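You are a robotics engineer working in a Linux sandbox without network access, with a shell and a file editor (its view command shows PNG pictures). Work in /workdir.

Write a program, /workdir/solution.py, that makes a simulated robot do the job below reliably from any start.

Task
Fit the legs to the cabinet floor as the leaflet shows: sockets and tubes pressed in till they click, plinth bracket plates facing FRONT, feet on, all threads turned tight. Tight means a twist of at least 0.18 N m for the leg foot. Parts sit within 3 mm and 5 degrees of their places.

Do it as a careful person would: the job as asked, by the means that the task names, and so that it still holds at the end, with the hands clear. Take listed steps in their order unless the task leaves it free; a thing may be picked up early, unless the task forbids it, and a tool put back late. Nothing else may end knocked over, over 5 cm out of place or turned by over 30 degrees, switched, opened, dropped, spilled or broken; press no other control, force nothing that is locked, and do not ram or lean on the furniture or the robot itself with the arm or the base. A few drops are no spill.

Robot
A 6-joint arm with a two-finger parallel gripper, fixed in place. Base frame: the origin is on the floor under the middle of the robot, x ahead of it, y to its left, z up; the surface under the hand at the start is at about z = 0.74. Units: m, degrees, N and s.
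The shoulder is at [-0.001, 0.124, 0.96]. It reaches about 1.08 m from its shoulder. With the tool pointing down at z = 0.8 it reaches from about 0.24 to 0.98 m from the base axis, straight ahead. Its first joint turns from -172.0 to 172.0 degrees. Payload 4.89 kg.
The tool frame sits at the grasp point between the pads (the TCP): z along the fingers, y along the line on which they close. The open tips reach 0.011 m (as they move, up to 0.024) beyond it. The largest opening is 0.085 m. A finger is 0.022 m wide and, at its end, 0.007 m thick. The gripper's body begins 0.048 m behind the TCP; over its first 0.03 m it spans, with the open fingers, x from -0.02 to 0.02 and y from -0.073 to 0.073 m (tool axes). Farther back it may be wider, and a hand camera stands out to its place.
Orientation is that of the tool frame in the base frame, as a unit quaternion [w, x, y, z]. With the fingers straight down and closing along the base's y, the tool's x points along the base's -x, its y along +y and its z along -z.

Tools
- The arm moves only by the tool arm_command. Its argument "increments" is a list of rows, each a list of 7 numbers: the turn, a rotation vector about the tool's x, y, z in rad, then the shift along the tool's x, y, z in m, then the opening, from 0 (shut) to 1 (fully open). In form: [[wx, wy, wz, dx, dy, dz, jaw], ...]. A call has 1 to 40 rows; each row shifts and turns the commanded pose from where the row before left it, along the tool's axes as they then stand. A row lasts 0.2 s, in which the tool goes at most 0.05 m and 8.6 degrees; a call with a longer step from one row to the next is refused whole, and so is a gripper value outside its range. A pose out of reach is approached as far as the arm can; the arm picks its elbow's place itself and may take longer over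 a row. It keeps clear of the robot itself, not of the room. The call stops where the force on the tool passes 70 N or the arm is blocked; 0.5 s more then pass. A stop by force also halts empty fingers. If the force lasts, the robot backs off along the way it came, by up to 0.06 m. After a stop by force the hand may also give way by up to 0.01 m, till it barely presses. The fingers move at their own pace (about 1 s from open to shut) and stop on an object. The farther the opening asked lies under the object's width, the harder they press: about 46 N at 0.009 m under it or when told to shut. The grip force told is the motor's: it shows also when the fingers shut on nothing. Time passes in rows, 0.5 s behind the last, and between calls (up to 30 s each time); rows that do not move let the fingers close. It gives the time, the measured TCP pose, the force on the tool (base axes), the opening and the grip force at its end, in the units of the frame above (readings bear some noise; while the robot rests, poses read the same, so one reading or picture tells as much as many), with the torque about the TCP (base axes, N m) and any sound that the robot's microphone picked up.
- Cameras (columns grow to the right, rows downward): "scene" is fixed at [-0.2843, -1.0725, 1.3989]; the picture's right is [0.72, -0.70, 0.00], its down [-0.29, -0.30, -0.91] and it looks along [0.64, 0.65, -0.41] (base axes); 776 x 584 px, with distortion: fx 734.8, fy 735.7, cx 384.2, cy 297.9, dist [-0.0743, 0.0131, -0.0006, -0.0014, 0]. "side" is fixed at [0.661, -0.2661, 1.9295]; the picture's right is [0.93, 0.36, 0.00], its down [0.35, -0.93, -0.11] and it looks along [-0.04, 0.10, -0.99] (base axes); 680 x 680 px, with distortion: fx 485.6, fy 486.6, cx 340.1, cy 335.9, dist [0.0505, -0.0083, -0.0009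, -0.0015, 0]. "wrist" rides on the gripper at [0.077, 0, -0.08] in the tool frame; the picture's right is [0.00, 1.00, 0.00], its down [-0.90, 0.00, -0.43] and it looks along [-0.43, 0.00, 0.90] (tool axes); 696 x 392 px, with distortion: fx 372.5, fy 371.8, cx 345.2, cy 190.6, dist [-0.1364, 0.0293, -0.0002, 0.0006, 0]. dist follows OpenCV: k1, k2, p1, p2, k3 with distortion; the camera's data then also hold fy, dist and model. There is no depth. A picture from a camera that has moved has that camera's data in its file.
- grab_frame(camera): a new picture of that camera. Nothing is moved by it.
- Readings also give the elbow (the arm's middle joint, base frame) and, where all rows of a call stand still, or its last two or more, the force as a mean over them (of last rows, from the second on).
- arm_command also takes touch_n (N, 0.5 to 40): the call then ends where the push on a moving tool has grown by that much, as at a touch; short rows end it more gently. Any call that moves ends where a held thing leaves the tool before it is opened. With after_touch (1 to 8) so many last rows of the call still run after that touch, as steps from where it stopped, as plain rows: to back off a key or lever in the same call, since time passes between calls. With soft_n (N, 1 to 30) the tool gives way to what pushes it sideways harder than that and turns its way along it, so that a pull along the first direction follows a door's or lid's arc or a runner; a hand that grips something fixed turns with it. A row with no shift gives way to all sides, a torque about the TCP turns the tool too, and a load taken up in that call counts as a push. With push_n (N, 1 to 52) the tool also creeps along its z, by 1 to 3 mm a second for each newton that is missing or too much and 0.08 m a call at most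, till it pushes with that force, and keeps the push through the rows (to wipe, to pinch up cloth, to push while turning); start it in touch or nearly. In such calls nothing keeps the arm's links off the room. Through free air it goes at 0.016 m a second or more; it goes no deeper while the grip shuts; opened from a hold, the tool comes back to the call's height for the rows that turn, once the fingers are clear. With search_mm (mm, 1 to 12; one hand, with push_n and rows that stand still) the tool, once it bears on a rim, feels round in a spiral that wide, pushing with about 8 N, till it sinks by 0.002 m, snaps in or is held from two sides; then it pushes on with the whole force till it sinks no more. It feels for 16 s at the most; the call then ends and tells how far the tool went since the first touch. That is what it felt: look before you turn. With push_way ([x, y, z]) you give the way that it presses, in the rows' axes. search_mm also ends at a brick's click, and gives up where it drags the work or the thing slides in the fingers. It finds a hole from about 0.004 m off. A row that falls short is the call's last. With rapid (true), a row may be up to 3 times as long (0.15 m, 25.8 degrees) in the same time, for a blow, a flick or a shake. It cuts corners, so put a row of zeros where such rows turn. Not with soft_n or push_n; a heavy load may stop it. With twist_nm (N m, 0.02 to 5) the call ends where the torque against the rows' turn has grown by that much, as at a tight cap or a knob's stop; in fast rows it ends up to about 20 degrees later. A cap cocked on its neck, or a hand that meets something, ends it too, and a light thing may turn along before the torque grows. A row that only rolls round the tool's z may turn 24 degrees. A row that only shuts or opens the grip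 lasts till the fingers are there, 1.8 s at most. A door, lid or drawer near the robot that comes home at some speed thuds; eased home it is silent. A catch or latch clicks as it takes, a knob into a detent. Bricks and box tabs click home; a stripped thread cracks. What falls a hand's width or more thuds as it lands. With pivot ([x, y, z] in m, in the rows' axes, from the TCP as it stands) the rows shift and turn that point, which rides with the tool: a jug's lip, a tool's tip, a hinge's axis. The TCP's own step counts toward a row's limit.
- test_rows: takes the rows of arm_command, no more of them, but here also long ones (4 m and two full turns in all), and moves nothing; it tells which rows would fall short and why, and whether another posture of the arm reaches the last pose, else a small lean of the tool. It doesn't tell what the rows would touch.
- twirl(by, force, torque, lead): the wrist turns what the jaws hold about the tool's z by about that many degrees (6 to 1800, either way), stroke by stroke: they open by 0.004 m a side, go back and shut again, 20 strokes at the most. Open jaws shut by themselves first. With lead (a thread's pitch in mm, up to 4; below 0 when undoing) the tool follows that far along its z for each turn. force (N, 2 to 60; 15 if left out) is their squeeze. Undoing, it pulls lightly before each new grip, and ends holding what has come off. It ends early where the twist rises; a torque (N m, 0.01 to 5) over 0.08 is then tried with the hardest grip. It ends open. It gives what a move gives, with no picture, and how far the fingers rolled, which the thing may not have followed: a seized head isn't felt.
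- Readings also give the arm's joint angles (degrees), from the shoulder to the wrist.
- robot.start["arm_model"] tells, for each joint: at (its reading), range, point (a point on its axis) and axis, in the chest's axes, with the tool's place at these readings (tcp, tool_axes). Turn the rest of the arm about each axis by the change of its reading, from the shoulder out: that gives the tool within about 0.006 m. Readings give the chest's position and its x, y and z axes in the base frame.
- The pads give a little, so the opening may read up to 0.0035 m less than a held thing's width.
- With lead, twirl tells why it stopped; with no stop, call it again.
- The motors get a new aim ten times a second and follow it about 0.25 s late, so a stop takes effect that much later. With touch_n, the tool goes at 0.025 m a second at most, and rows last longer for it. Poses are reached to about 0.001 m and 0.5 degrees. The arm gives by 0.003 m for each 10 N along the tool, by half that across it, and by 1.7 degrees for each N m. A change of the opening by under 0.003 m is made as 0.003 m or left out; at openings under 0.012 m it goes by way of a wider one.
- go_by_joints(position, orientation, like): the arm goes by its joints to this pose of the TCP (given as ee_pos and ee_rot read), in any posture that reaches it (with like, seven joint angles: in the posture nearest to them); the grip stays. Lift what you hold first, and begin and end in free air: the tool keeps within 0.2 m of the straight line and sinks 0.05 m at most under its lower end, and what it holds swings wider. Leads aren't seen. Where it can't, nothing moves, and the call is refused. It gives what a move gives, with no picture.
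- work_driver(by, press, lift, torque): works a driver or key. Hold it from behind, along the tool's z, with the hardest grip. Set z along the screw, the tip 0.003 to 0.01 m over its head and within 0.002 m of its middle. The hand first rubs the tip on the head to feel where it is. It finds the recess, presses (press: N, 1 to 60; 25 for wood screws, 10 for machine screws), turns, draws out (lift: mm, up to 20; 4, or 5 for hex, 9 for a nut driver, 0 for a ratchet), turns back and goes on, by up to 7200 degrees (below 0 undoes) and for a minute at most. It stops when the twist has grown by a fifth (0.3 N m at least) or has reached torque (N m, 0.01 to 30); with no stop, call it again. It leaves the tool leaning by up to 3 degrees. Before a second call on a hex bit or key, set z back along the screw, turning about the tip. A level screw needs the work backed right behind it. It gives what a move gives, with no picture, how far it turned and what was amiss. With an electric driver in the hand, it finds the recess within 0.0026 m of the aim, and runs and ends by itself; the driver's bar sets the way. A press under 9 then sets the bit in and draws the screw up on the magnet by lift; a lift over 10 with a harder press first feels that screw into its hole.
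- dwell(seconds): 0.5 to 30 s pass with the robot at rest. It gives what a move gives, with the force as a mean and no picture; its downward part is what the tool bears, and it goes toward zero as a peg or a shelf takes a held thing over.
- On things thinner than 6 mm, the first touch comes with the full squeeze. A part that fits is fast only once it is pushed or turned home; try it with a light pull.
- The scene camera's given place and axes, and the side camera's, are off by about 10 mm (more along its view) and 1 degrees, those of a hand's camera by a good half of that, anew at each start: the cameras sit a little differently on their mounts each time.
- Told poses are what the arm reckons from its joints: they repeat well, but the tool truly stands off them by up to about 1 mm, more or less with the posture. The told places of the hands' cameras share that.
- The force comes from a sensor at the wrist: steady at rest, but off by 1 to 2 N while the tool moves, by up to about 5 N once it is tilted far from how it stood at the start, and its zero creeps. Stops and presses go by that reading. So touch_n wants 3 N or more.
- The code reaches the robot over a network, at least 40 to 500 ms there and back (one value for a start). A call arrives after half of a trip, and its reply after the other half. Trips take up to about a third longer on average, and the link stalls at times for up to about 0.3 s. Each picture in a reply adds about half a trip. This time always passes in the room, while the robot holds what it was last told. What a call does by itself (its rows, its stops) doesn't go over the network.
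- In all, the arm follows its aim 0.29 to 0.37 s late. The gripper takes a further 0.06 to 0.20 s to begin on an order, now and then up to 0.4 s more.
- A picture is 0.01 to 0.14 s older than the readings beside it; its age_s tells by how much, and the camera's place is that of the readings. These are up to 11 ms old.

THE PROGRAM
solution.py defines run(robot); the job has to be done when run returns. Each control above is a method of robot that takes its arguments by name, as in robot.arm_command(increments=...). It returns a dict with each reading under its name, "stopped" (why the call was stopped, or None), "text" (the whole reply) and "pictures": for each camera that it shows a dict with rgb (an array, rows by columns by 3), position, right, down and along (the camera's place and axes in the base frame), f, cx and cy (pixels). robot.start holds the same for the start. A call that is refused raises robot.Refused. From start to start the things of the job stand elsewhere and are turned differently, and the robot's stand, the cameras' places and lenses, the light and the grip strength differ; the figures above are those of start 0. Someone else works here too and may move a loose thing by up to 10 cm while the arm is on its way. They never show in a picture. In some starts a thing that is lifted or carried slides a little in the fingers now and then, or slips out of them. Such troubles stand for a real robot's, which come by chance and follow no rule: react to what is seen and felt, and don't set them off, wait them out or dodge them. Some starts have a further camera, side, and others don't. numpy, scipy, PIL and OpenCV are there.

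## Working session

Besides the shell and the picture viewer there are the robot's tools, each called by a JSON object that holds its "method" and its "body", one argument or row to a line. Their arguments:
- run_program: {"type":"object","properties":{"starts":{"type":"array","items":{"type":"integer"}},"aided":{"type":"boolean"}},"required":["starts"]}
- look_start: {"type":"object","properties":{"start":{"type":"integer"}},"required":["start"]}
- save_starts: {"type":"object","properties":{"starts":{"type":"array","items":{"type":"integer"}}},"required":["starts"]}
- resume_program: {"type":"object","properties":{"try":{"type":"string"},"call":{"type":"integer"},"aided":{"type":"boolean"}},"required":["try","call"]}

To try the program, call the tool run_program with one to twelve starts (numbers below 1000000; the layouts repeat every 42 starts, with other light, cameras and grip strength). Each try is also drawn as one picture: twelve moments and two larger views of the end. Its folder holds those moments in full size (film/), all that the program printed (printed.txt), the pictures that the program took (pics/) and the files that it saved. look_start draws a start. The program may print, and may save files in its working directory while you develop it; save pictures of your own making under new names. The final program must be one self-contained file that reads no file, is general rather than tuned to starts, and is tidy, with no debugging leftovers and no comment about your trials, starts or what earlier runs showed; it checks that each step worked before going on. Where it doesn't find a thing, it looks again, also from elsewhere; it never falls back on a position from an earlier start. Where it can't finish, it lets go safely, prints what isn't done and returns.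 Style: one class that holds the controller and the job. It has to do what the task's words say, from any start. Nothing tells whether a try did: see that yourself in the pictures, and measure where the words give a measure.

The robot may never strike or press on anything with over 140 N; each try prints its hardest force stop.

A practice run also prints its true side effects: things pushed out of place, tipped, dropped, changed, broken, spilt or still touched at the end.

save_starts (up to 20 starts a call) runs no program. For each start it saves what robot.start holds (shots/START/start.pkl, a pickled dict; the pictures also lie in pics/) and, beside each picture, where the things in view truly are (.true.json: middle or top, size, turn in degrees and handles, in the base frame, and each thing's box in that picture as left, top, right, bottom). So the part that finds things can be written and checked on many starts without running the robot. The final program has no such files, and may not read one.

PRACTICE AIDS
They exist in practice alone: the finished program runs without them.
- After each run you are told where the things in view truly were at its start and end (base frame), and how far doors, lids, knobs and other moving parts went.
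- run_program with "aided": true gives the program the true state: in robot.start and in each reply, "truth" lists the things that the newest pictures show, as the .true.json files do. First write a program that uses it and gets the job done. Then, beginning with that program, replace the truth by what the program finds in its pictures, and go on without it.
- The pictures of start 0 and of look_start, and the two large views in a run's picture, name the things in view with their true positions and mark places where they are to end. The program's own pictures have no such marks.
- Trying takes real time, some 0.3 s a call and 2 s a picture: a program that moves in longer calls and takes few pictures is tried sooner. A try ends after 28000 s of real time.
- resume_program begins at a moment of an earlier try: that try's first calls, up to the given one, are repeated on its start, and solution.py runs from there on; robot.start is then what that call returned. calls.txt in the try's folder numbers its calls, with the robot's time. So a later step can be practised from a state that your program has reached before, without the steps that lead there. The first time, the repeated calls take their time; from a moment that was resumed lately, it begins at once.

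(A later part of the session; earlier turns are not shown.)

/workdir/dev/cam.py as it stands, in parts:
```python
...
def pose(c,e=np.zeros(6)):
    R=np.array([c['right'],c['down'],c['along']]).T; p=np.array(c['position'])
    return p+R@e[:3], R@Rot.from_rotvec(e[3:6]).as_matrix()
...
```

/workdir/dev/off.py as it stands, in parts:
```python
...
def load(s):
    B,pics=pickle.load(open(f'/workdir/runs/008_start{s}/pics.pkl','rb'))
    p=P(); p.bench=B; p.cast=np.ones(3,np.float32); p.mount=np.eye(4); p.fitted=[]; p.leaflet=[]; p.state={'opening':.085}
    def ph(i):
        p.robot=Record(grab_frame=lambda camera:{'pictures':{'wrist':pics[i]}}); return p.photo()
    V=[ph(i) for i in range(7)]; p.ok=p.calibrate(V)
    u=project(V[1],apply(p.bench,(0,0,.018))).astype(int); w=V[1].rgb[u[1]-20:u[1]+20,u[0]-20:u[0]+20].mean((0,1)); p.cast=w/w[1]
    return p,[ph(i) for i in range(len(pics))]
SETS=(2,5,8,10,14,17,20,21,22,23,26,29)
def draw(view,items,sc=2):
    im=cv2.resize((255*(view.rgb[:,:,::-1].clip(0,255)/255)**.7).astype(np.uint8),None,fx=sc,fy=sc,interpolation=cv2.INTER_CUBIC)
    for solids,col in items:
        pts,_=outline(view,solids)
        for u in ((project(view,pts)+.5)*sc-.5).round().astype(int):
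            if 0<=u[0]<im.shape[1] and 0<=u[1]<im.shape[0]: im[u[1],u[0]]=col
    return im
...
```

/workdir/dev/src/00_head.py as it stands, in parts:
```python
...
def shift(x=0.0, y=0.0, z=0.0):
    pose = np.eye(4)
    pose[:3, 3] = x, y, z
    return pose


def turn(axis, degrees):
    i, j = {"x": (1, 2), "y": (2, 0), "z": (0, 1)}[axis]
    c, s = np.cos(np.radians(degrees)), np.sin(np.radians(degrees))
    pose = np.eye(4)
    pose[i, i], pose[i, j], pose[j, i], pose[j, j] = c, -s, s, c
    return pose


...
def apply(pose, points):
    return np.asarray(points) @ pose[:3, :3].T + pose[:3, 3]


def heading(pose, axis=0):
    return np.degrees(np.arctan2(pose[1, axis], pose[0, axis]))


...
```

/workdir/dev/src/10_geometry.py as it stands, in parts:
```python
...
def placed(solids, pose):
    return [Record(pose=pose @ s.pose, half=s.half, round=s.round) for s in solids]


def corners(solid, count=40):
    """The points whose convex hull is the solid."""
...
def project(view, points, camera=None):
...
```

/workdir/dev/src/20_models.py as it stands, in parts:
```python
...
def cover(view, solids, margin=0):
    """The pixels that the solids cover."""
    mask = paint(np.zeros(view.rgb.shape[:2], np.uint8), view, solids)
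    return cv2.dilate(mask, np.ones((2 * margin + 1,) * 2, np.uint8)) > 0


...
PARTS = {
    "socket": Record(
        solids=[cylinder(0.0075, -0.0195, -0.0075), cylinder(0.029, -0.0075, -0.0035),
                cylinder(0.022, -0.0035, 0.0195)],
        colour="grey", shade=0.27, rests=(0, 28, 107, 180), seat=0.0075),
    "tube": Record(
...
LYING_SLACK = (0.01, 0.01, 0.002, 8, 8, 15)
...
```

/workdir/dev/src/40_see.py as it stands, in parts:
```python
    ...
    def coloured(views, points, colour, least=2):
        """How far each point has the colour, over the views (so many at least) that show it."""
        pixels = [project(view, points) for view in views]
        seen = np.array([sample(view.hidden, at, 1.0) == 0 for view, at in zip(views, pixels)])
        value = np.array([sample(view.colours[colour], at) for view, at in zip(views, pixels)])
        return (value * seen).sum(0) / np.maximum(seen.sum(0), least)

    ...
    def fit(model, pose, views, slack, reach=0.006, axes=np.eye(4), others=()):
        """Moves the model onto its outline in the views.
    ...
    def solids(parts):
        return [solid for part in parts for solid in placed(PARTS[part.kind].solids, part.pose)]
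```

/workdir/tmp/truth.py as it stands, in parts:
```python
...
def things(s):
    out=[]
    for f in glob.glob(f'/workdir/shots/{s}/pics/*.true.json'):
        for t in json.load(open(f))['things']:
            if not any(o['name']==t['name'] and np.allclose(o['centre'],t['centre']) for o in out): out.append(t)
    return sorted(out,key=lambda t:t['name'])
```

View /workdir/tmp/a.png

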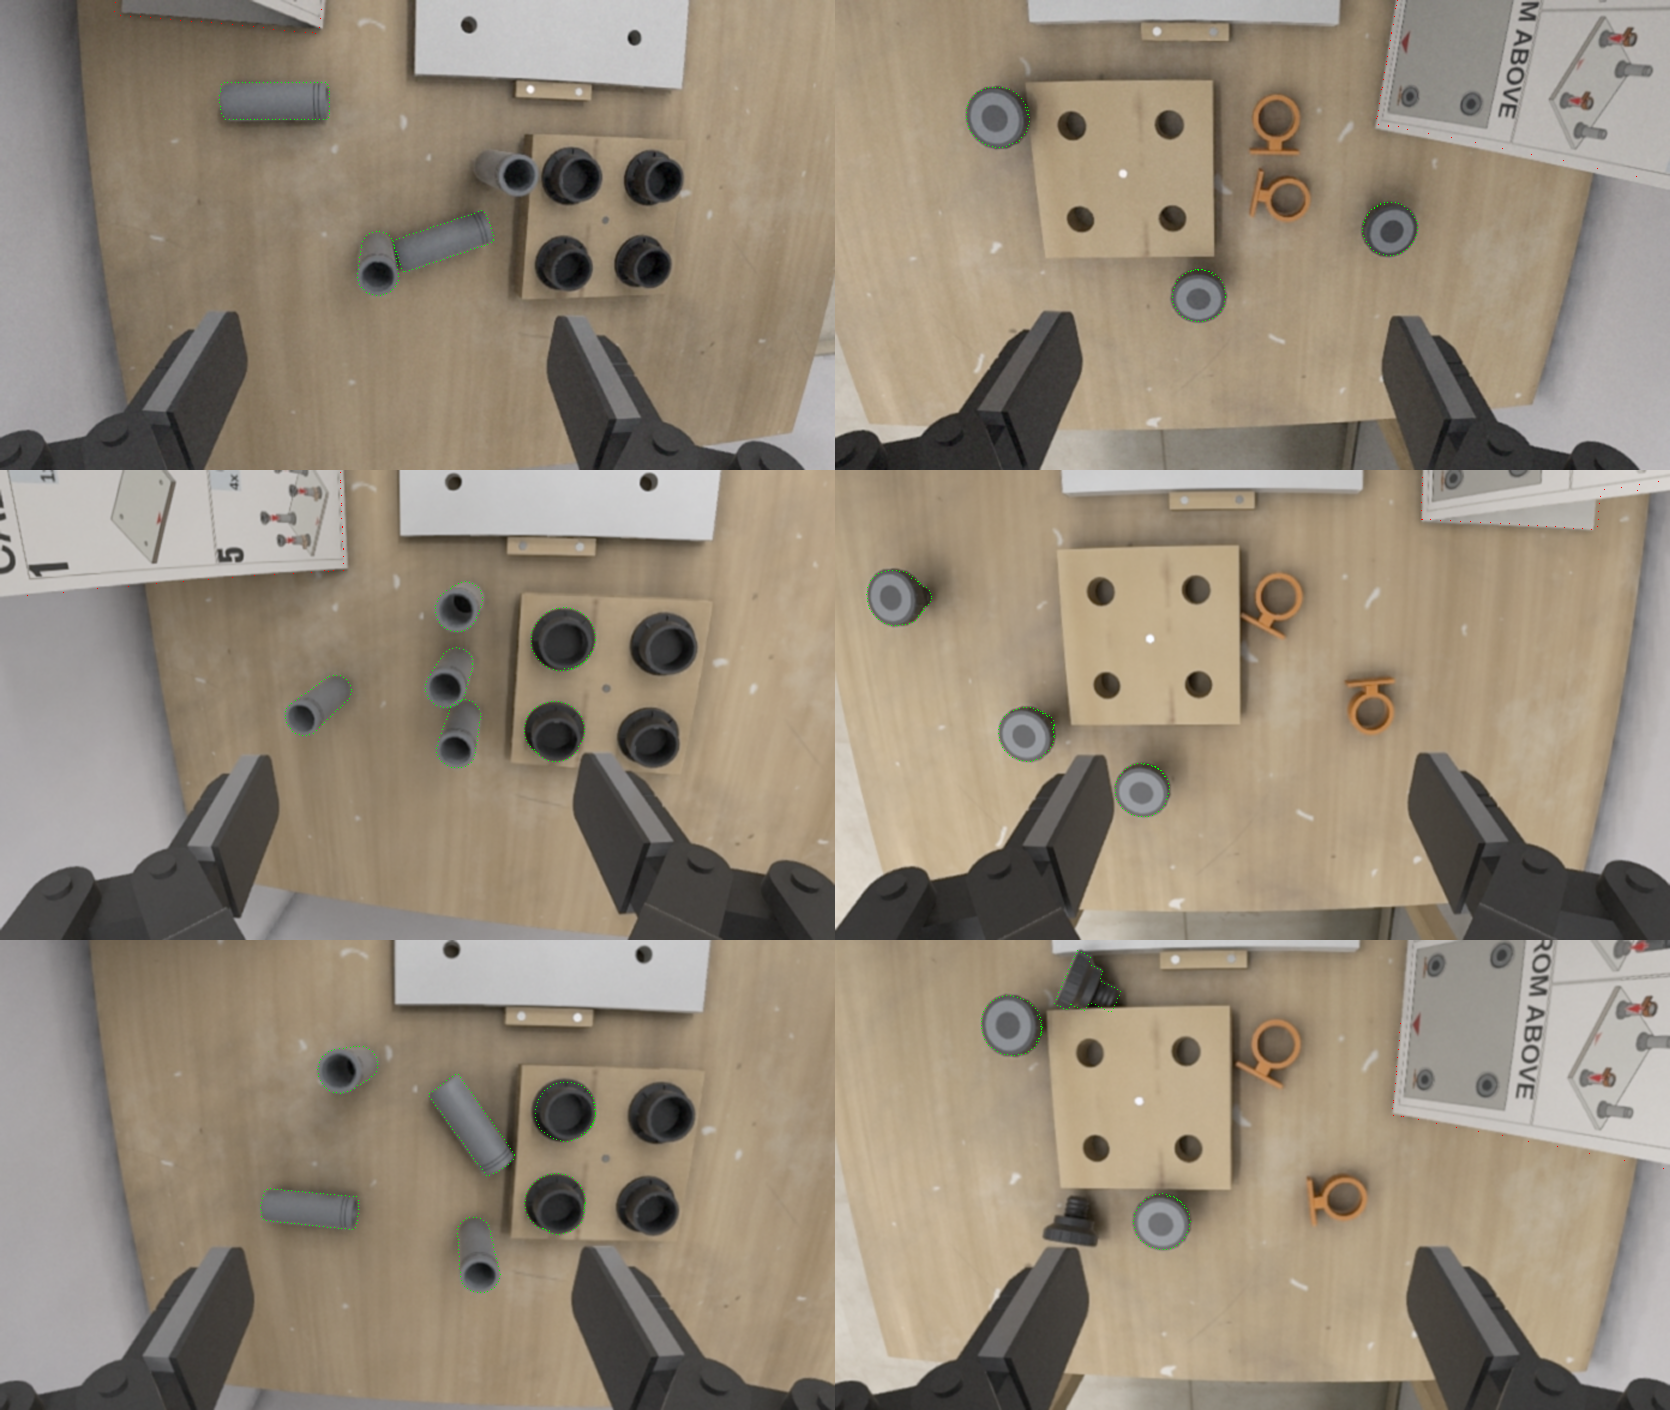

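View /workdir/start0/pics/000_scene.png

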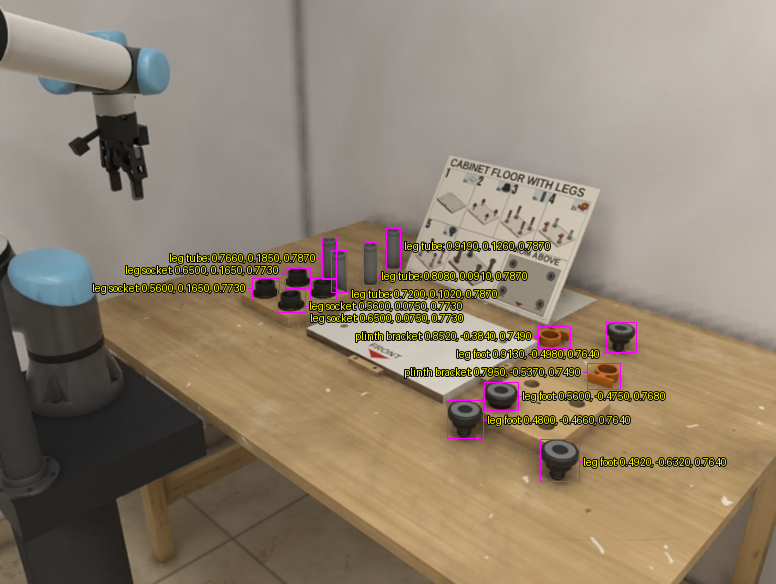

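```bash
cd /workdir; cat dev/base.py dev/e3.py dev/e4.py dev/e5.py dev/e6.py dev/mont.py; cat start0/pics/000_wrist.json; python3 -c "
import sys; sys.path.insert(0,'tmp')
from truth import things
for t in things(2): print(t)"
```

```text
import numpy as np, cv2, pickle, time
from scipy.spatial.transform import Rotation as Rot
def Rz(a): return Rot.from_euler('z',a,degrees=True).as_matrix()
def Ry(a): return Rot.from_euler('y',a,degrees=True).as_matrix()
def Rx(a): return Rot.from_euler('x',a,degrees=True).as_matrix()
DOWN=np.diag([-1.,1,-1])
def ori(yaw,tilt=0): return Rz(yaw)@DOWN@Ry(tilt)
class B:
    def __init__(s,robot):
        s.r=robot; s.last=robot.start; s.jaw=min(1,s.last['opening']/.085)
        if s.last['finger_force']>5: s.jaw=0
    @property
    def p(s): return np.array(s.last['ee_pos'])
    @property
    def R(s):
        w,x,y,z=s.last['ee_rot']; return Rot.from_quat([x,y,z,w]).as_matrix()
    def show(s,tag=''):
        l=s.last
        known=('clock','ee_pos','ee_rot','wrist_force','moment','opening','finger_force','joint angles','elbow','chest position','chest axes','joints allow')
        extra=[t for t in l['text'].split('\n') if not t.startswith(known)]
        print(tag,'t',l['clock'],'p',l['ee_pos'],'F',l['wrist_force'],'M',l['moment'],'o',l['opening'],'g',l['finger_force'],'stop',l['stopped'],extra)
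    def cmd(s,rows,**k):
        s.last=s.r.arm_command(increments=[[float(v) for v in r] for r in rows],**k); return s.last
    def rows(s,p,R=None,step=.045,turn=8):
        p0,R0=s.p,s.R
        if R is None: R=R0
        w=Rot.from_matrix(R0.T@R).as_rotvec(); d=np.array(p)-p0
        n=int(max(1,np.ceil(np.linalg.norm(d)/step),np.ceil(np.degrees(np.linalg.norm(w))/turn)))
        return [[*(w/n),*((R0@Rot.from_rotvec(w*i/n).as_matrix()).T@d/n),s.jaw] for i in range(n)]
    def go(s,p,R=None,step=.045,turn=8,**k):
        rows=s.rows(p,R,step,turn)
        for i in range(0,len(rows),40):
            s.cmd(rows[i:i+40],**k)
            if s.last['stopped']: break
    def grip(s,w):
        s.jaw=w/.085; s.cmd([[0]*6+[s.jaw]])
    def still(s,n=2,**k): s.cmd([[0]*6+[s.jaw]]*n,**k)
    def pic(s,c='wrist'):
        s.fr=s.r.grab_frame(camera=c); return s.fr
    def look(s,pt,dist,yaw,tilt):
        R=ori(yaw,tilt); along=R@np.array([-.43,0,.9029]); cam=np.array(pt)-along*dist
        s.go(cam-R@np.array([.077,0,-.08]),R); return s.pic()
from scipy.optimize import least_squares
def cpose(c,e=np.zeros(6)):
    R=np.array([c['right'],c['down'],c['along']]).T; p=np.array(c['position'])
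    return p+R@e[:3], R@Rot.from_rotvec(e[3:6]).as_matrix()
def proj(c,P,e=np.zeros(6),fs=1):
    p,R=cpose(c,e); q=(np.asarray(P,float)-p)@R; x=q[...,0]/q[...,2]; y=q[...,1]/q[...,2]
    k1,k2,p1,p2,k3=c['dist']; r=x*x+y*y; g=1+k1*r+k2*r*r
    return np.stack([(x*g+2*p1*x*y+p2*(r+2*x*x))*c['f']*fs+c['cx'],(y*g+p1*(r+2*y*y)+2*p2*x*y)*c['fy']*fs+c['cy']],-1)
def holes(c,H,e=np.zeros(6)):
    obs=[]; g=c['rgb'].mean(2).astype(np.float32)
    for k,h in enumerate(H):
        s=np.arange(-.025,.025,.0004); X,Y=np.meshgrid(s,s); P=np.stack([X,Y,0*X],-1)+h
        uv=proj(c,P,e).astype(np.float32)
        if uv.min()<0 or uv[...,0].max()>695 or uv[...,1].max()>391: continue
        w=cv2.remap(g,uv[...,0],uv[...,1],cv2.INTER_LINEAR); m=(w<.75*np.median(w)).astype(np.uint8)
        n,l,st,ce=cv2.connectedComponentsWithStats(m)
        for i in range(1,n):
            d=2*np.sqrt(st[i,4]/np.pi)*.4
            if 12<d<19 and abs(st[i,2]-st[i,3])<5: obs.append((c,k,proj(c,P[l==i].mean(0),e)))
    return obs
def calib(obs,H):
    def res(x): return np.concatenate([proj(c,[*x[6+2*k:8+2*k],.758],x[:6])-uv for c,k,uv in obs])
    r=least_squares(res,np.r_[np.zeros(6),H[:,:2].ravel()])
    print('calib',np.round(r.x,4).tolist(),len(obs),r.fun.std()); return r.x
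def tr(b,name):
    print([(t['centre'],t['tilt'],t['yaw']) for t in b.pic('side')['truth'] if name in t['name']])
def run(robot):
    b=B(robot); Z=[[0]*7]*2
    b.go([.56,.265,.9],ori(0)); b.go([.56,.265,.83]); b.go([.56,.265,.796],ori(0),step=.01); b.grip(0)
    b.go([.56,.265,.85],step=.01); b.go([.5866,.0333,.85],ori(0)); b.go([.5866,.0333,.803],ori(0),step=.01); b.show('hover')
    b.cmd(Z,push_n=50,search_mm=4); b.show('search'); print(list(b.last.keys()))
    b.still(); b.show('still')
    b.grip(.06); b.show('open'); b.go(b.p+[0,0,.15],ori(0)); b.show('up'); tr(b,'socket')
    # tube
    b.go([.715,.21,.92],ori(0)); b.grip(.05); b.go([.715,.21,.825],step=.02); b.grip(0); b.show('tube'); b.pic()
    b.go([.715,.21,.95],step=.02); b.go([.4,-.5,1.05],ori(-45)); b.pic('scene')
    b.go([.5846,-.2355,.95],ori(0)); b.go([.5846,-.2355,.876],ori(0),step=.02); b.show('hover'); b.pic()
    b.cmd([[0,0,0,0,0,.003,0]]*12,touch_n=4); b.show('touch')
    b.cmd(Z,push_n=9,search_mm=4); b.show('search')
    b.cmd(Z*5,push_n=26); b.show('push'); tr(b,'tube')
    b.grip(.05); b.go([.5846,-.2355,.9],ori(0),step=.02); b.grip(.02); b.show(); b.pic()
    b.cmd([[0,0,0,0,0,.003,b.jaw]]*12,touch_n=4); b.show('touch')
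    b.still(10,push_n=52); b.show('push'); b.still(10,push_n=52); b.show('push'); 
    b.go([.5846,-.2355,.95],ori(0)); b.show('up'); b.grip(.065); tr(b,'tube'); b.pic()
    # bracket
    R=ori(-80); c=np.array([.75,-.365])+.0035*np.array([np.cos(np.radians(100)),np.sin(np.radians(100))])
    b.go([*c,.95],R); b.go([*c,.8],R); b.pic(); b.go([*c,.765],R,step=.01); b.grip(0); b.show('bracket'); b.pic()
    b.go([*c,.95],R); b.go([.4,-.5,1.05],ori(-45)); b.pic('scene')
    b.go([.5846,-.2355,.95],ori(0)); b.go([.5846,-.2355,.888],ori(0),step=.02); b.pic()
    b.cmd([[0,0,0,0,0,.003,0]]*6,touch_n=4); b.show('touch')
    b.cmd(Z,push_n=9,search_mm=4); b.show('search')
    b.cmd([[0,0,0,0,0,.003,0]]*25,touch_n=8); b.show('touch'); tr(b,'bracket'); b.pic()
    b.grip(.06); b.show('open'); b.go([.5846,-.2355,.95],ori(0),step=.02); tr(b,'bracket'); b.pic()
    # foot
    b.go([.692,-.565,.95],ori(-40)); b.grip(.07); b.go([.692,-.565,.85]); b.pic(); b.go([.692,-.565,.79],step=.01); b.grip(0); b.show('foot'); b.pic()
    b.go([.692,-.565,.95]); b.go([.4,-.5,1.15],ori(-45)); b.pic('scene')
    b.go([.5846,-.2355,.97],ori(0)); b.go([.5846,-.2355,.913],ori(0),step=.02); b.pic()
    b.cmd([[0,0,0,0,0,.003,0]]*10,touch_n=4); b.show('touch')
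    b.cmd(Z,push_n=8,search_mm=4); b.show('search'); tr(b,'foot')
    b.grip(.065); b.show('open'); tr(b,'foot')
    for i in range(2):
        b.last=robot.twirl(by=1080,force=15,torque=.25,lead=3); b.show('twirl'); tr(b,'foot')
    print(list(b.last.keys()))
    b.jaw=1; b.grip(.085); b.go(b.p+[0,0,.1]); b.look([.585,-.235,.82],.22,0,-35)
def tr(b):
    return [(t['name'][4:8],t['centre'][2],t['yaw']) for t in b.last['truth'] if np.hypot(t['centre'][0]-.585,t['centre'][1]+.235)<.02]
def run(robot):
    b=B(robot); b.pic('side')
    p=b.p
    for k in range(5):
        z=b.p[2]
        b.go([p[0],p[1],z],ori(-30),turn=20); b.go([p[0],p[1],z],ori(100),turn=20); b.grip(0); b.show('grip')
        for i in range(6):
            b.cmd([[0,0,np.radians(15),0,0,.00019,0]]*3)
            l=b.last; print(k,i,l['ee_pos'],l['wrist_force'],l['moment'][2],l.get('heard'),tr(b))
        b.grip(.065)
def tr(b):
    d={t['name'][4:8]:t['yaw'] for t in b.last['truth'] if np.hypot(t['centre'][0]-.585,t['centre'][1]+.235)<.02}
    return d['sock'],(d['foot']-d['sock']+180)%360-180,d['th b']
def run(robot):
    b=B(robot); b.pic('side'); p=b.p
    b.grip(.065); b.go(p+[0,0,-.003],ori(-30),turn=20); b.go(p+[0,0,-.003],ori(30),turn=20); b.still(); b.show(); b.grip(0)
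    b.still(8,push_n=24); b.show()
    def log(k):
        l=b.last; print(k,l['ee_pos'][2],l['joint angles'][6],l['wrist_force'][2],l['moment'][2],l.get('heard'),tr(b))
    for i in range(22):
        b.cmd([[0,0,np.radians(1.5),0,0,0,0]]*2,push_n=24); log(i)
    b.grip(.065); b.go(p+[0,0,.03],ori(30)); b.grip(.036); b.cmd([[0,0,0,0,0,.003,b.jaw]]*12,touch_n=4); b.still(8,push_n=50); b.show()
    for i in range(10):
        b.cmd([[0,0,np.radians(1.5),0,0,0,b.jaw]]*2,push_n=50); log(i)
import pickle
def spot(view):
    r,g,b=np.log(view.rgb.astype(np.float32)+8).transpose(2,0,1)
    cell=.005; xs=np.arange(-.2,1.3,cell); ys=np.arange(-1.1,1.1,cell)
    X,Y=np.meshgrid(xs,ys,indexing='ij'); uv=project(view,np.stack([X,Y,0*X+TABLE+FLOOR[2]],-1))
    white=sample(ramp(r-b,.4,.2)*ramp(b-np.percentile(b,97),-.6,-.3),uv,.5)
    red=sample(ramp(r-g,.25,.6)*ramp(g-b,.4,.25),uv)
    k=np.arange(-54,55)*cell; U,V=np.meshgrid(k,k,indexing='ij'); best=(-9,None)
    for yaw in range(0,360,3):
        x,y,_=np.moveaxis(apply(turn('z',-yaw),np.stack([U,V,0*U],-1)),-1,0)
        out=np.maximum(abs(x)-FLOOR[0]/2,abs(y)-FLOOR[1]/2)
        rim,ring,arrow=(out<-.005)&(out>-.06),(out>.005)&(out<.04),np.hypot(x+.12,y)<.02
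        sc=cv2.filter2D(white,-1,rim/rim.sum()-ring/ring.sum())+np.minimum(cv2.filter2D(red,-1,arrow/arrow.sum()),.25)
        i,j=np.unravel_index(sc.argmax(),sc.shape)
        if sc[i,j]>best[0]: best=(sc[i,j],shift(xs[i],ys[j],TABLE)@turn('z',yaw))
    return best
def mkview(pic):
    pose=shift(*pic['position']); pose[:3,:3]=np.array([pic['right'],pic['down'],pic['along']]).T
    return Record(pose=pose,rgb=pic['rgb'],focal=np.array([pic['f'],pic.get('fy',pic['f'])]),centre=np.array([pic['cx'],pic['cy']]),dist=pic.get('dist',np.zeros(5)))
def run(robot):
    import time
    t0=time.time()
    st=Record(last=robot.start); pics=[]
    def tool():
        w,x,y,z=st.last['ee_rot']; P=shift(*st.last['ee_pos']); P[:3,:3]=Rotation.from_quat([x,y,z,w]).as_matrix(); return P
    def go(P):
        path=swing(np.radians(np.delete(st.last['joint angles'],2)),joints(P)); a=tool(); rows=[]
        for b in path:
            for c in line(a,b,.049,8.5): rows.append([*map(float,np.concatenate(difference(a,c))),1.]); a=c
        for i in range(0,len(rows),40):
            st.last=robot.arm_command(increments=rows[i:i+40])
            if st.last['stopped'] or 'reach' in st.last['text']: print(st.last['text'])
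    def look(eye,target,spin):
        eye,target=apply(B,eye),apply(B,target)
        for pull in np.arange(0,.3,.02):
            e=eye.copy(); e[:2]-=pull*e[:2]/np.linalg.norm(e[:2])
            z=(target-e)/np.linalg.norm(target-e); y=(B@turn('z',spin))[:3,0]; x=np.cross(y,z); x/=np.linalg.norm(x)
            C=shift(*e); C[:3,:3]=np.c_[x,np.cross(z,x),z]; P=C@inverse(CAMERA)
            if joints(P) is not None:
                go(P); pics.append(robot.grab_frame(camera='wrist')['pictures']['wrist']); return mkview(pics[-1])
        print('no view',spin); pics.append(None)
    _,B=spot(mkview(robot.start['pictures']['scene']))
    sc,B=spot(look((-.05,0,.55),(.02,0,0),0))
    for spin,eye in((-135,(0,0)),(-45,(-.1,.1)),(45,(-.1,-.1)),(135,(0,0))): look((*eye,.46),(0,0,0),spin)
    for spin in(90,-90): look((-.08,-.135-.07*np.sign(spin),.2),(-.08,-.135,.018),spin)
    for eye,target,spin in(((-.2,-.2,.44),(-.12,-.25,0),0),((-.12,-.45,.44),(0,-.38,0),-90),((.12,-.3,.44),(.05,-.38,0),-90),((.2,.24,.44),(.14,.34,0),90),((.1,.44,.44),(.12,.34,0),90),((-.08,.3,.44),(.14,.3,0),0)): look(eye,target,spin)
    look((-.14,.32,.25),(-.05,.32,0),0); look((.0,.32,.27),(.12,.32,0),0); look((-.02,-.32,.22),(.1,-.32,0),0); look((-.26,-.32,.22),(-.16,-.32,0),0)
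    pickle.dump((B,pics),open('pics.pkl','wb')); print(round(sc,2),round(time.time()-t0))
import sys,cv2,numpy as np
# mont.py out cols scale files[:x0,y0,x1,y1]
out,cols,sc=sys.argv[1],int(sys.argv[2]),float(sys.argv[3]); ims=[]
for f in sys.argv[4:]:
    f,_,c=f.partition(':'); im=cv2.imread(f)
    if c: x0,y0,x1,y1=map(int,c.split(',')); im=im[y0:y1,x0:x1]
    im=cv2.resize(im,None,fx=sc,fy=sc,interpolation=cv2.INTER_CUBIC if sc>1 else cv2.INTER_AREA)
    import os
    if os.environ.get('G'): im=(255*(im/255.)**float(os.environ['G'])).astype(np.uint8)
    cv2.putText(im,f.split('/')[-1][:9],(3,12),0,.45,(0,0,255),1); ims.append(im)
h=max(i.shape[0] for i in ims); w=max(i.shape[1] for i in ims); rows=-(-len(ims)//cols)
M=np.zeros((h*rows,w*cols,3),np.uint8)
for k,i in enumerate(ims): M[k//cols*h:k//cols*h+i.shape[0],k%cols*w:k%cols*w+i.shape[1]]=i
cv2.imwrite(out,M)
{"position": [0.2505, 0.2821, 1.1062], "right": [0.0014, 1.0, -0.0006], "down": [0.9029, -0.0009, 0.4299], "along": [0.4299, -0.0011, -0.9029], "f": 372.5, "cx": 345.2, "cy": 190.6, "fy": 371.8, "dist": [-0.1364, 0.0293, -0.0002, 0.0006, 0], "model": "radial", "age_s": 0.025}{'name': 'cabinet floor', 'centre': [0.665, -0.2, 0.749], 'size': [0.364, 0.28, 0.018], 'yaw': -90.0, 'tilt': 0, 'foot_top_z': [0.74, 0.758], 'box': [297, 156, 589, 335]}
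{'name': 'leg foot', 'centre': [0.479, -0.198, 0.764], 'size': [0.054, 0.051, 0.048], 'yaw': 67.0, 'tilt': 0, 'foot_top_z': [0.74, 0.788], 'box': [436, 106, 488, 158]}
{'name': 'leg foot', 'centre': [0.498, -0.465, 0.764], 'size': [0.054, 0.051, 0.048], 'yaw': -37.0, 'tilt': 0, 'foot_top_z': [0.74, 0.788], 'box': [192, 121, 244, 171]}
{'name': 'leg foot', 'centre': [0.863, -0.573, 0.764], 'size': [0.054, 0.051, 0.048], 'yaw': -107.0, 'tilt': 0, 'foot_top_z': [0.74, 0.788], 'box': [175, 341, 204, 381]}
{'name': 'leg foot', 'centre': [0.674, -0.642, 0.764], 'size': [0.054, 0.051, 0.048], 'yaw': 1.0, 'tilt': 0, 'foot_top_z': [0.74, 0.788], 'box': [90, 246, 133, 288]}
{'name': 'leg socket', 'centre': [0.56, 0.165, 0.773], 'size': [0.058, 0.058, 0.039], 'yaw': -90.0, 'tilt': 0, 'foot_top_z': [0.754, 0.793], 'box': [683, 177, 717, 221]}
{'name': 'leg socket', 'centre': [0.65, 0.165, 0.773], 'size': [0.058, 0.058, 0.039], 'yaw': -90.0, 'tilt': 0, 'foot_top_z': [0.754, 0.793], 'box': [658, 234, 707, 276]}
{'name': 'leg socket', 'centre': [0.56, 0.075, 0.773], 'size': [0.058, 0.058, 0.039], 'yaw': -90.0, 'tilt': 0, 'foot_top_z': [0.754, 0.793], 'box': [627, 175, 678, 221]}
{'name': 'leg socket', 'centre': [0.65, 0.075, 0.773], 'size': [0.058, 0.058, 0.039], 'yaw': -90.0, 'tilt': 0, 'foot_top_z': [0.754, 0.793], 'box': [606, 235, 653, 278]}
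{'name': 'leg tube', 'centre': [0.726, 0.069, 0.787], 'size': [0.034, 0.034, 0.095], 'yaw': -82.0, 'tilt': 0, 'foot_top_z': [0.74, 0.835], 'box': [582, 273, 647, 340]}
{'name': 'leg tube', 'centre': [0.774, 0.144, 0.757], 'size': [0.034, 0.034, 0.095], 'yaw': 111.0, 'tilt': 91, 'foot_top_z': [0.735, 0.778], 'box': [618, 282, 645, 340]}
{'name': 'leg tube', 'centre': [0.934, 0.009, 0.757], 'size': [0.034, 0.034, 0.095], 'yaw': -180.0, 'tilt': 90, 'foot_top_z': [0.74, 0.774]}
{'name': 'leg tube', 'centre': [0.841, 0.153, 0.787], 'size': [0.034, 0.034, 0.095], 'yaw': -64.0, 'tilt': 0, 'foot_top_z': [0.74, 0.835], 'box': [604, 324, 666, 385]}
{'name': 'plinth bracket', 'centre': [0.75, -0.476, 0.749], 'size': [0.048, 0.055, 0.018], 'yaw': -1.0, 'tilt': 0, 'foot_top_z': [0.74, 0.758], 'box': [219, 284, 261, 317]}
{'name': 'plinth bracket', 'centre': [0.758, -0.548, 0.749], 'size': [0.048, 0.055, 0.018], 'yaw': -101.0, 'tilt': 0, 'foot_top_z': [0.74, 0.758], 'box': [201, 287, 213, 320]}
```

```bash
cd /workdir; cat > tmp/t3.py <<'E'
exec(open('dev/off.py').read())
rows=[]
for s,i in((2,10),(20,9),(5,13),(21,15)):
    p,V=load(s); v=V[i]
    g=lambda m: cv2.cvtColor((m.clip(0,1)*255).astype(np.uint8),cv2.COLOR_GRAY2BGR)
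    m=g(v.colours['grey']); m[...,2]=np.maximum(m[...,2],(v.colours['orange']*255).astype(np.uint8))
    rows.append(np.hstack([draw(v,[],1),m]))
cv2.imwrite('tmp/a.png',np.vstack(rows))
E
python3 tmp/t3.py; grep -n "^up\|^push\|^touch\|^open" runs/005_start1/printed.txt | cut -c1-200 | head -20
```

```text
5:open t 137.8 p [0.5855, 0.0342, 0.784] F [-0.2, -0.5, 1.9] M [0.09, -0.02, 0.01] o 0.0607 g 0.1 stop None ['mean force: [-0.01, -0.52, 1.9]']
6:up t 139.7 p [0.5857, 0.0344, 0.9343] F [-0.4, -0.3, 0.2] M [0.05, -0.05, -0.01] o 0.0607 g 0.1 stop None []
10:touch t 165.8 p [0.5847, -0.2352, 0.8499] F [0.1, -0.1, 2.3] M [0.09, 0.0, 0.0] o 0.0333 g 48.6 stop stopped in row 11: the force on the tool changed by as much as was asked; the commanded pose now
12:push t 186.7 p [0.5872, -0.2368, 0.8493] F [-4.4, -0.1, 26.3] M [0.1, 0.21, 0.01] o 0.0325 g 48.7 stop None ['mean force: [-3.94, -0.54, 23.94]']
15:touch t 195.9 p [0.5847, -0.2341, 0.8833] F [0.3, 0.2, 2.2] M [-0.03, 0.08, 0.0] o 0.0205 g 0.0 stop stopped in row 4: the force on the tool changed by as much as was asked; the commanded pose now 
16:push t 199.7 p [0.5849, -0.2343, 0.8813] F [-6.6, 6.7, 51.3] M [0.77, 0.2, 0.07] o 0.0192 g 5.0 stop None ['mean force: [-5.06, 5.54, 43.09]', 'heard: snap']
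17:push t 202.9 p [0.5849, -0.234, 0.8813] F [-6.0, 5.3, 51.0] M [0.7, 0.2, 0.02] o 0.0187 g 4.2 stop None ['mean force: [-6.15, 5.67, 51.85]']
18:up t 204.4 p [0.584, -0.234, 0.9271] F [0.2, -0.2, 0.3] M [0.03, 0.03, -0.01] o 0.0208 g 0.1 stop stopped in row 2: the held thing left the tool; the commanded pose is now the measured one ['stoppe
21:touch t 231.8 p [0.5848, -0.2361, 0.883] F [-0.1, -0.5, 2.5] M [0.07, 0.03, -0.01] o 0.044 g 48.0 stop stopped in row 4: the force on the tool changed by as much as was asked; the commanded pose no
23:touch t 243.7 p [0.5881, -0.2382, 0.8134] F [1.0, -0.7, 1.7] M [0.0, 0.11, 0.02] o 0.044 g 48.3 stop stopped in row 3: the force on the tool changed by as much as was asked; the commanded pose now 
25:open t 246.7 p [0.5881, -0.2382, 0.8134] F [0.7, -0.4, 1.1] M [0.05, 0.11, -0.01] o 0.0607 g 0.1 stop None ['mean force: [0.58, -0.57, 1.15]']
28:touch t 275.6 p [0.5847, -0.2362, 0.9023] F [0.5, -1.0, 2.5] M [0.08, 0.05, -0.01] o 0.0515 g 47.1 stop stopped in row 6: the force on the tool changed by as much as was asked; the commanded pose n
31:open t 296.0 p [0.5858, -0.2365, 0.902] F [0.7, -0.5, 1.1] M [0.07, 0.1, -0.02] o 0.0648 g 0.0 stop None ['mean force: [0.55, -0.52, 1.16]']
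```

View /workdir/tmp/a.png

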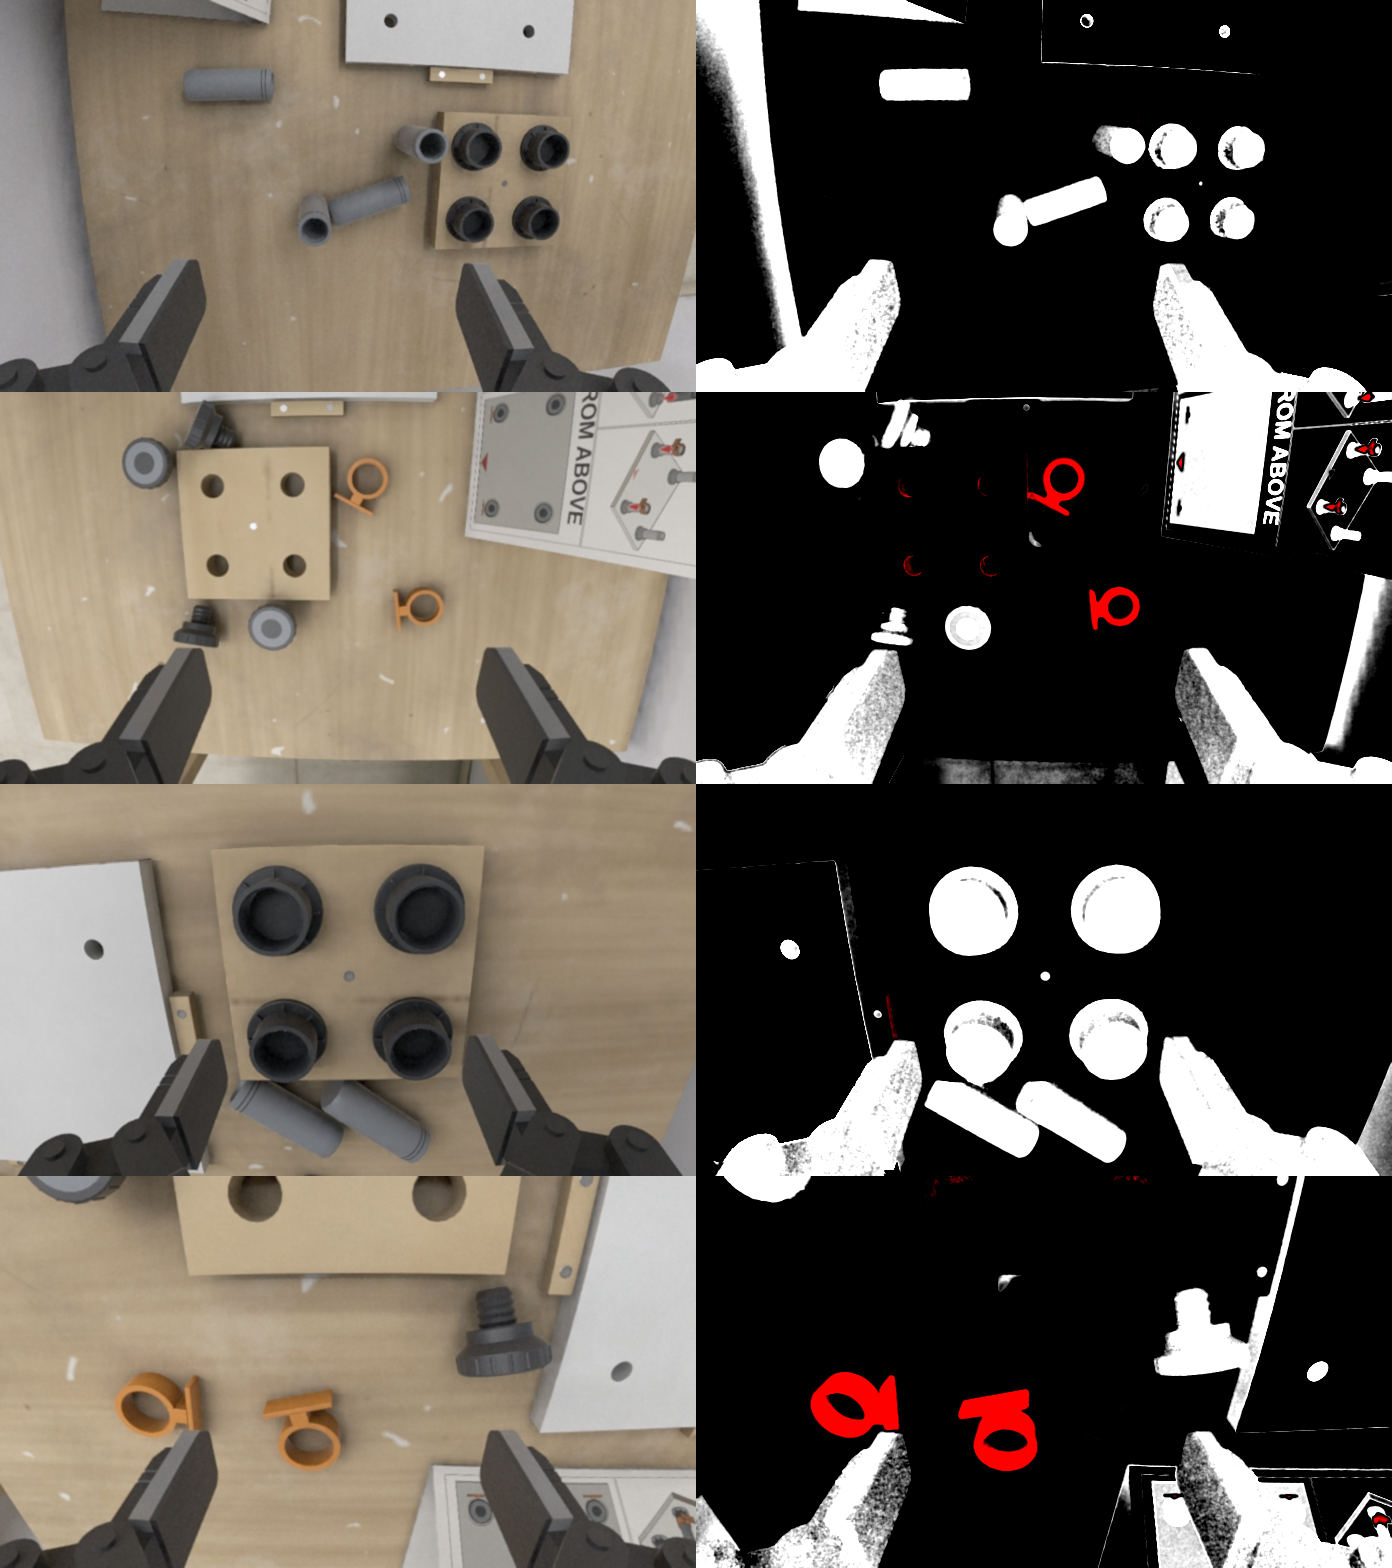

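```bash
cd /workdir; cat >> dev/off.py <<'E'
def tparts(s,p=None,V=None):
    out=[]
    for t in things(s):
        k=t['name'].split()[-1]
        if k not in PARTS: continue
        P=shift(*t['centre'])
        if k=='bracket': P=P@turn('z',t['yaw']+90)@shift(.0055)
        elif k=='tube': P=P@turn('z',t['yaw'])@turn('y',t['tilt'])
        elif t['tilt']>5 and p:
            inner=np.vstack([0.88*corners(x,6)+.12*x.pose[:3,3] for x in PARTS[k].solids])
            P=max((P@turn('z',a)@turn('y',t['tilt']) for a in range(0,360,5)),key=lambda Q:p.coloured(V[7:10],apply(Q,inner),'grey').mean())
        out.append(Record(kind=k,pose=P,t=t))
    return out
E
cat > tmp/t3.py <<'E'
exec(open('dev/off.py').read())
st={}; crops={}
for s in SETS:
    p,V=load(s); T=tparts(s,p,V)
    for f in T:
        if f.kind=='foot' and f.t['tilt']>5: print(s,f.t['tilt'],f.t['yaw'],round(heading(f.pose,2)),f.t['centre'][2])
        key=(f.kind,int(f.t['tilt']>5))
        for v in V[7:]:
            m=cv2.erode(cover(v,p.solids([f])).astype(np.uint8),np.ones((5,5),np.uint8))>v.hidden
            if m.sum()>100:
                w=np.log((v.rgb[...,0]+12)/(v.rgb[...,2]+12))
                st.setdefault(key,[]).append(np.c_[v.shade[m],w[m]][np.random.choice(m.sum(),100)])
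        for v in V[13:]:
            u=project(v,f.pose[:3,3])
            if 80<u[0]<616 and 75<u[1]<260 and np.linalg.norm(v.pose[:3,3]-f.pose[:3,3])<.27 and len(crops.setdefault(key,[]))<3:
                P,sh=p.fit(PARTS[f.kind],f.pose,[v],LYING_SLACK); u=(u*3).astype(int)
                im=draw(v,[(placed(PARTS[f.kind].solids,P),(0,255,0))],3)[u[1]-200:u[1]+200,u[0]-200:u[0]+200].copy()
                cv2.putText(im,'%.2f %s'%(sh,((P-f.pose)[:3,3]*1e3).round(1)),(3,15),0,.5,(0,0,255)); crops[key].append(im)
for k,v in st.items(): print(k,np.percentile(np.vstack(v),[2,10,25,50,75,90,98],axis=0).T.round(2).tolist())
C=[c for k in sorted(crops) for c in crops[k][:3 if k[0]!='tube' else 2]]; C+=[C[0]*0]*(-len(C)%4)
cv2.imwrite('tmp/a.png',np.vstack([np.hstack(C[i:i+4]) for i in range(0,len(C),4)]))
E
python3 tmp/t3.py
```

```text
Traceback (most recent call last):
  File "/workdir/tmp/t3.py", line 4, in <module>
    p,V=load(s); T=tparts(s,p,V)
        ~~~~^^^
  File "<string>", line 10, in load
TypeError: 'numpy.ndarray' object is not callable
```

```bash
cd /workdir; sed -i 's/\\nclass P:\\n/\\nclass Dev:\\n/; s/p=P()/p=Dev()/' dev/off.py; python3 tmp/t3.py
```

```text
8 36 -179.0 100 0.765
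14 36 -8.0 85 0.764
14 66 24.0 140 0.759
20 66 89.0 -35 0.758
20 64 -79.0 -160 0.759
21 66 -34.0 55 0.759
21 66 -169.0 -80 0.759
23 66 -163.0 180 0.759
26 66 176.0 -75 0.759
('foot', 0) [[0.19, 0.28, 0.39, 0.63, 0.83, 0.91, 0.99], [-0.08, -0.07, -0.06, -0.05, -0.02, 0.16, 0.32]]
('socket', 0) [[0.03, 0.07, 0.13, 0.23, 0.33, 0.42, 0.54], [-0.08, -0.05, -0.02, 0.0, 0.04, 0.12, 0.22]]
('tube', 0) [[0.05, 0.15, 0.4, 0.56, 0.7, 0.81, 0.89], [-0.1, -0.07, -0.05, 0.01, 0.06, 0.13, 0.23]]
('tube', 1) [[0.35, 0.57, 0.7, 0.8, 0.87, 0.95, 1.07], [-0.08, -0.07, -0.06, -0.05, -0.03, 0.03, 0.36]]
('bracket', 0) [[0.22, 0.3, 0.39, 0.5, 0.65, 0.78, 0.85], [0.35, 0.4, 0.48, 1.02, 1.23, 1.39, 1.55]]
('foot', 1) [[0.11, 0.19, 0.24, 0.3, 0.45, 0.64, 0.86], [-0.05, -0.03, -0.01, 0.05, 0.17, 0.35, 0.43]]
```

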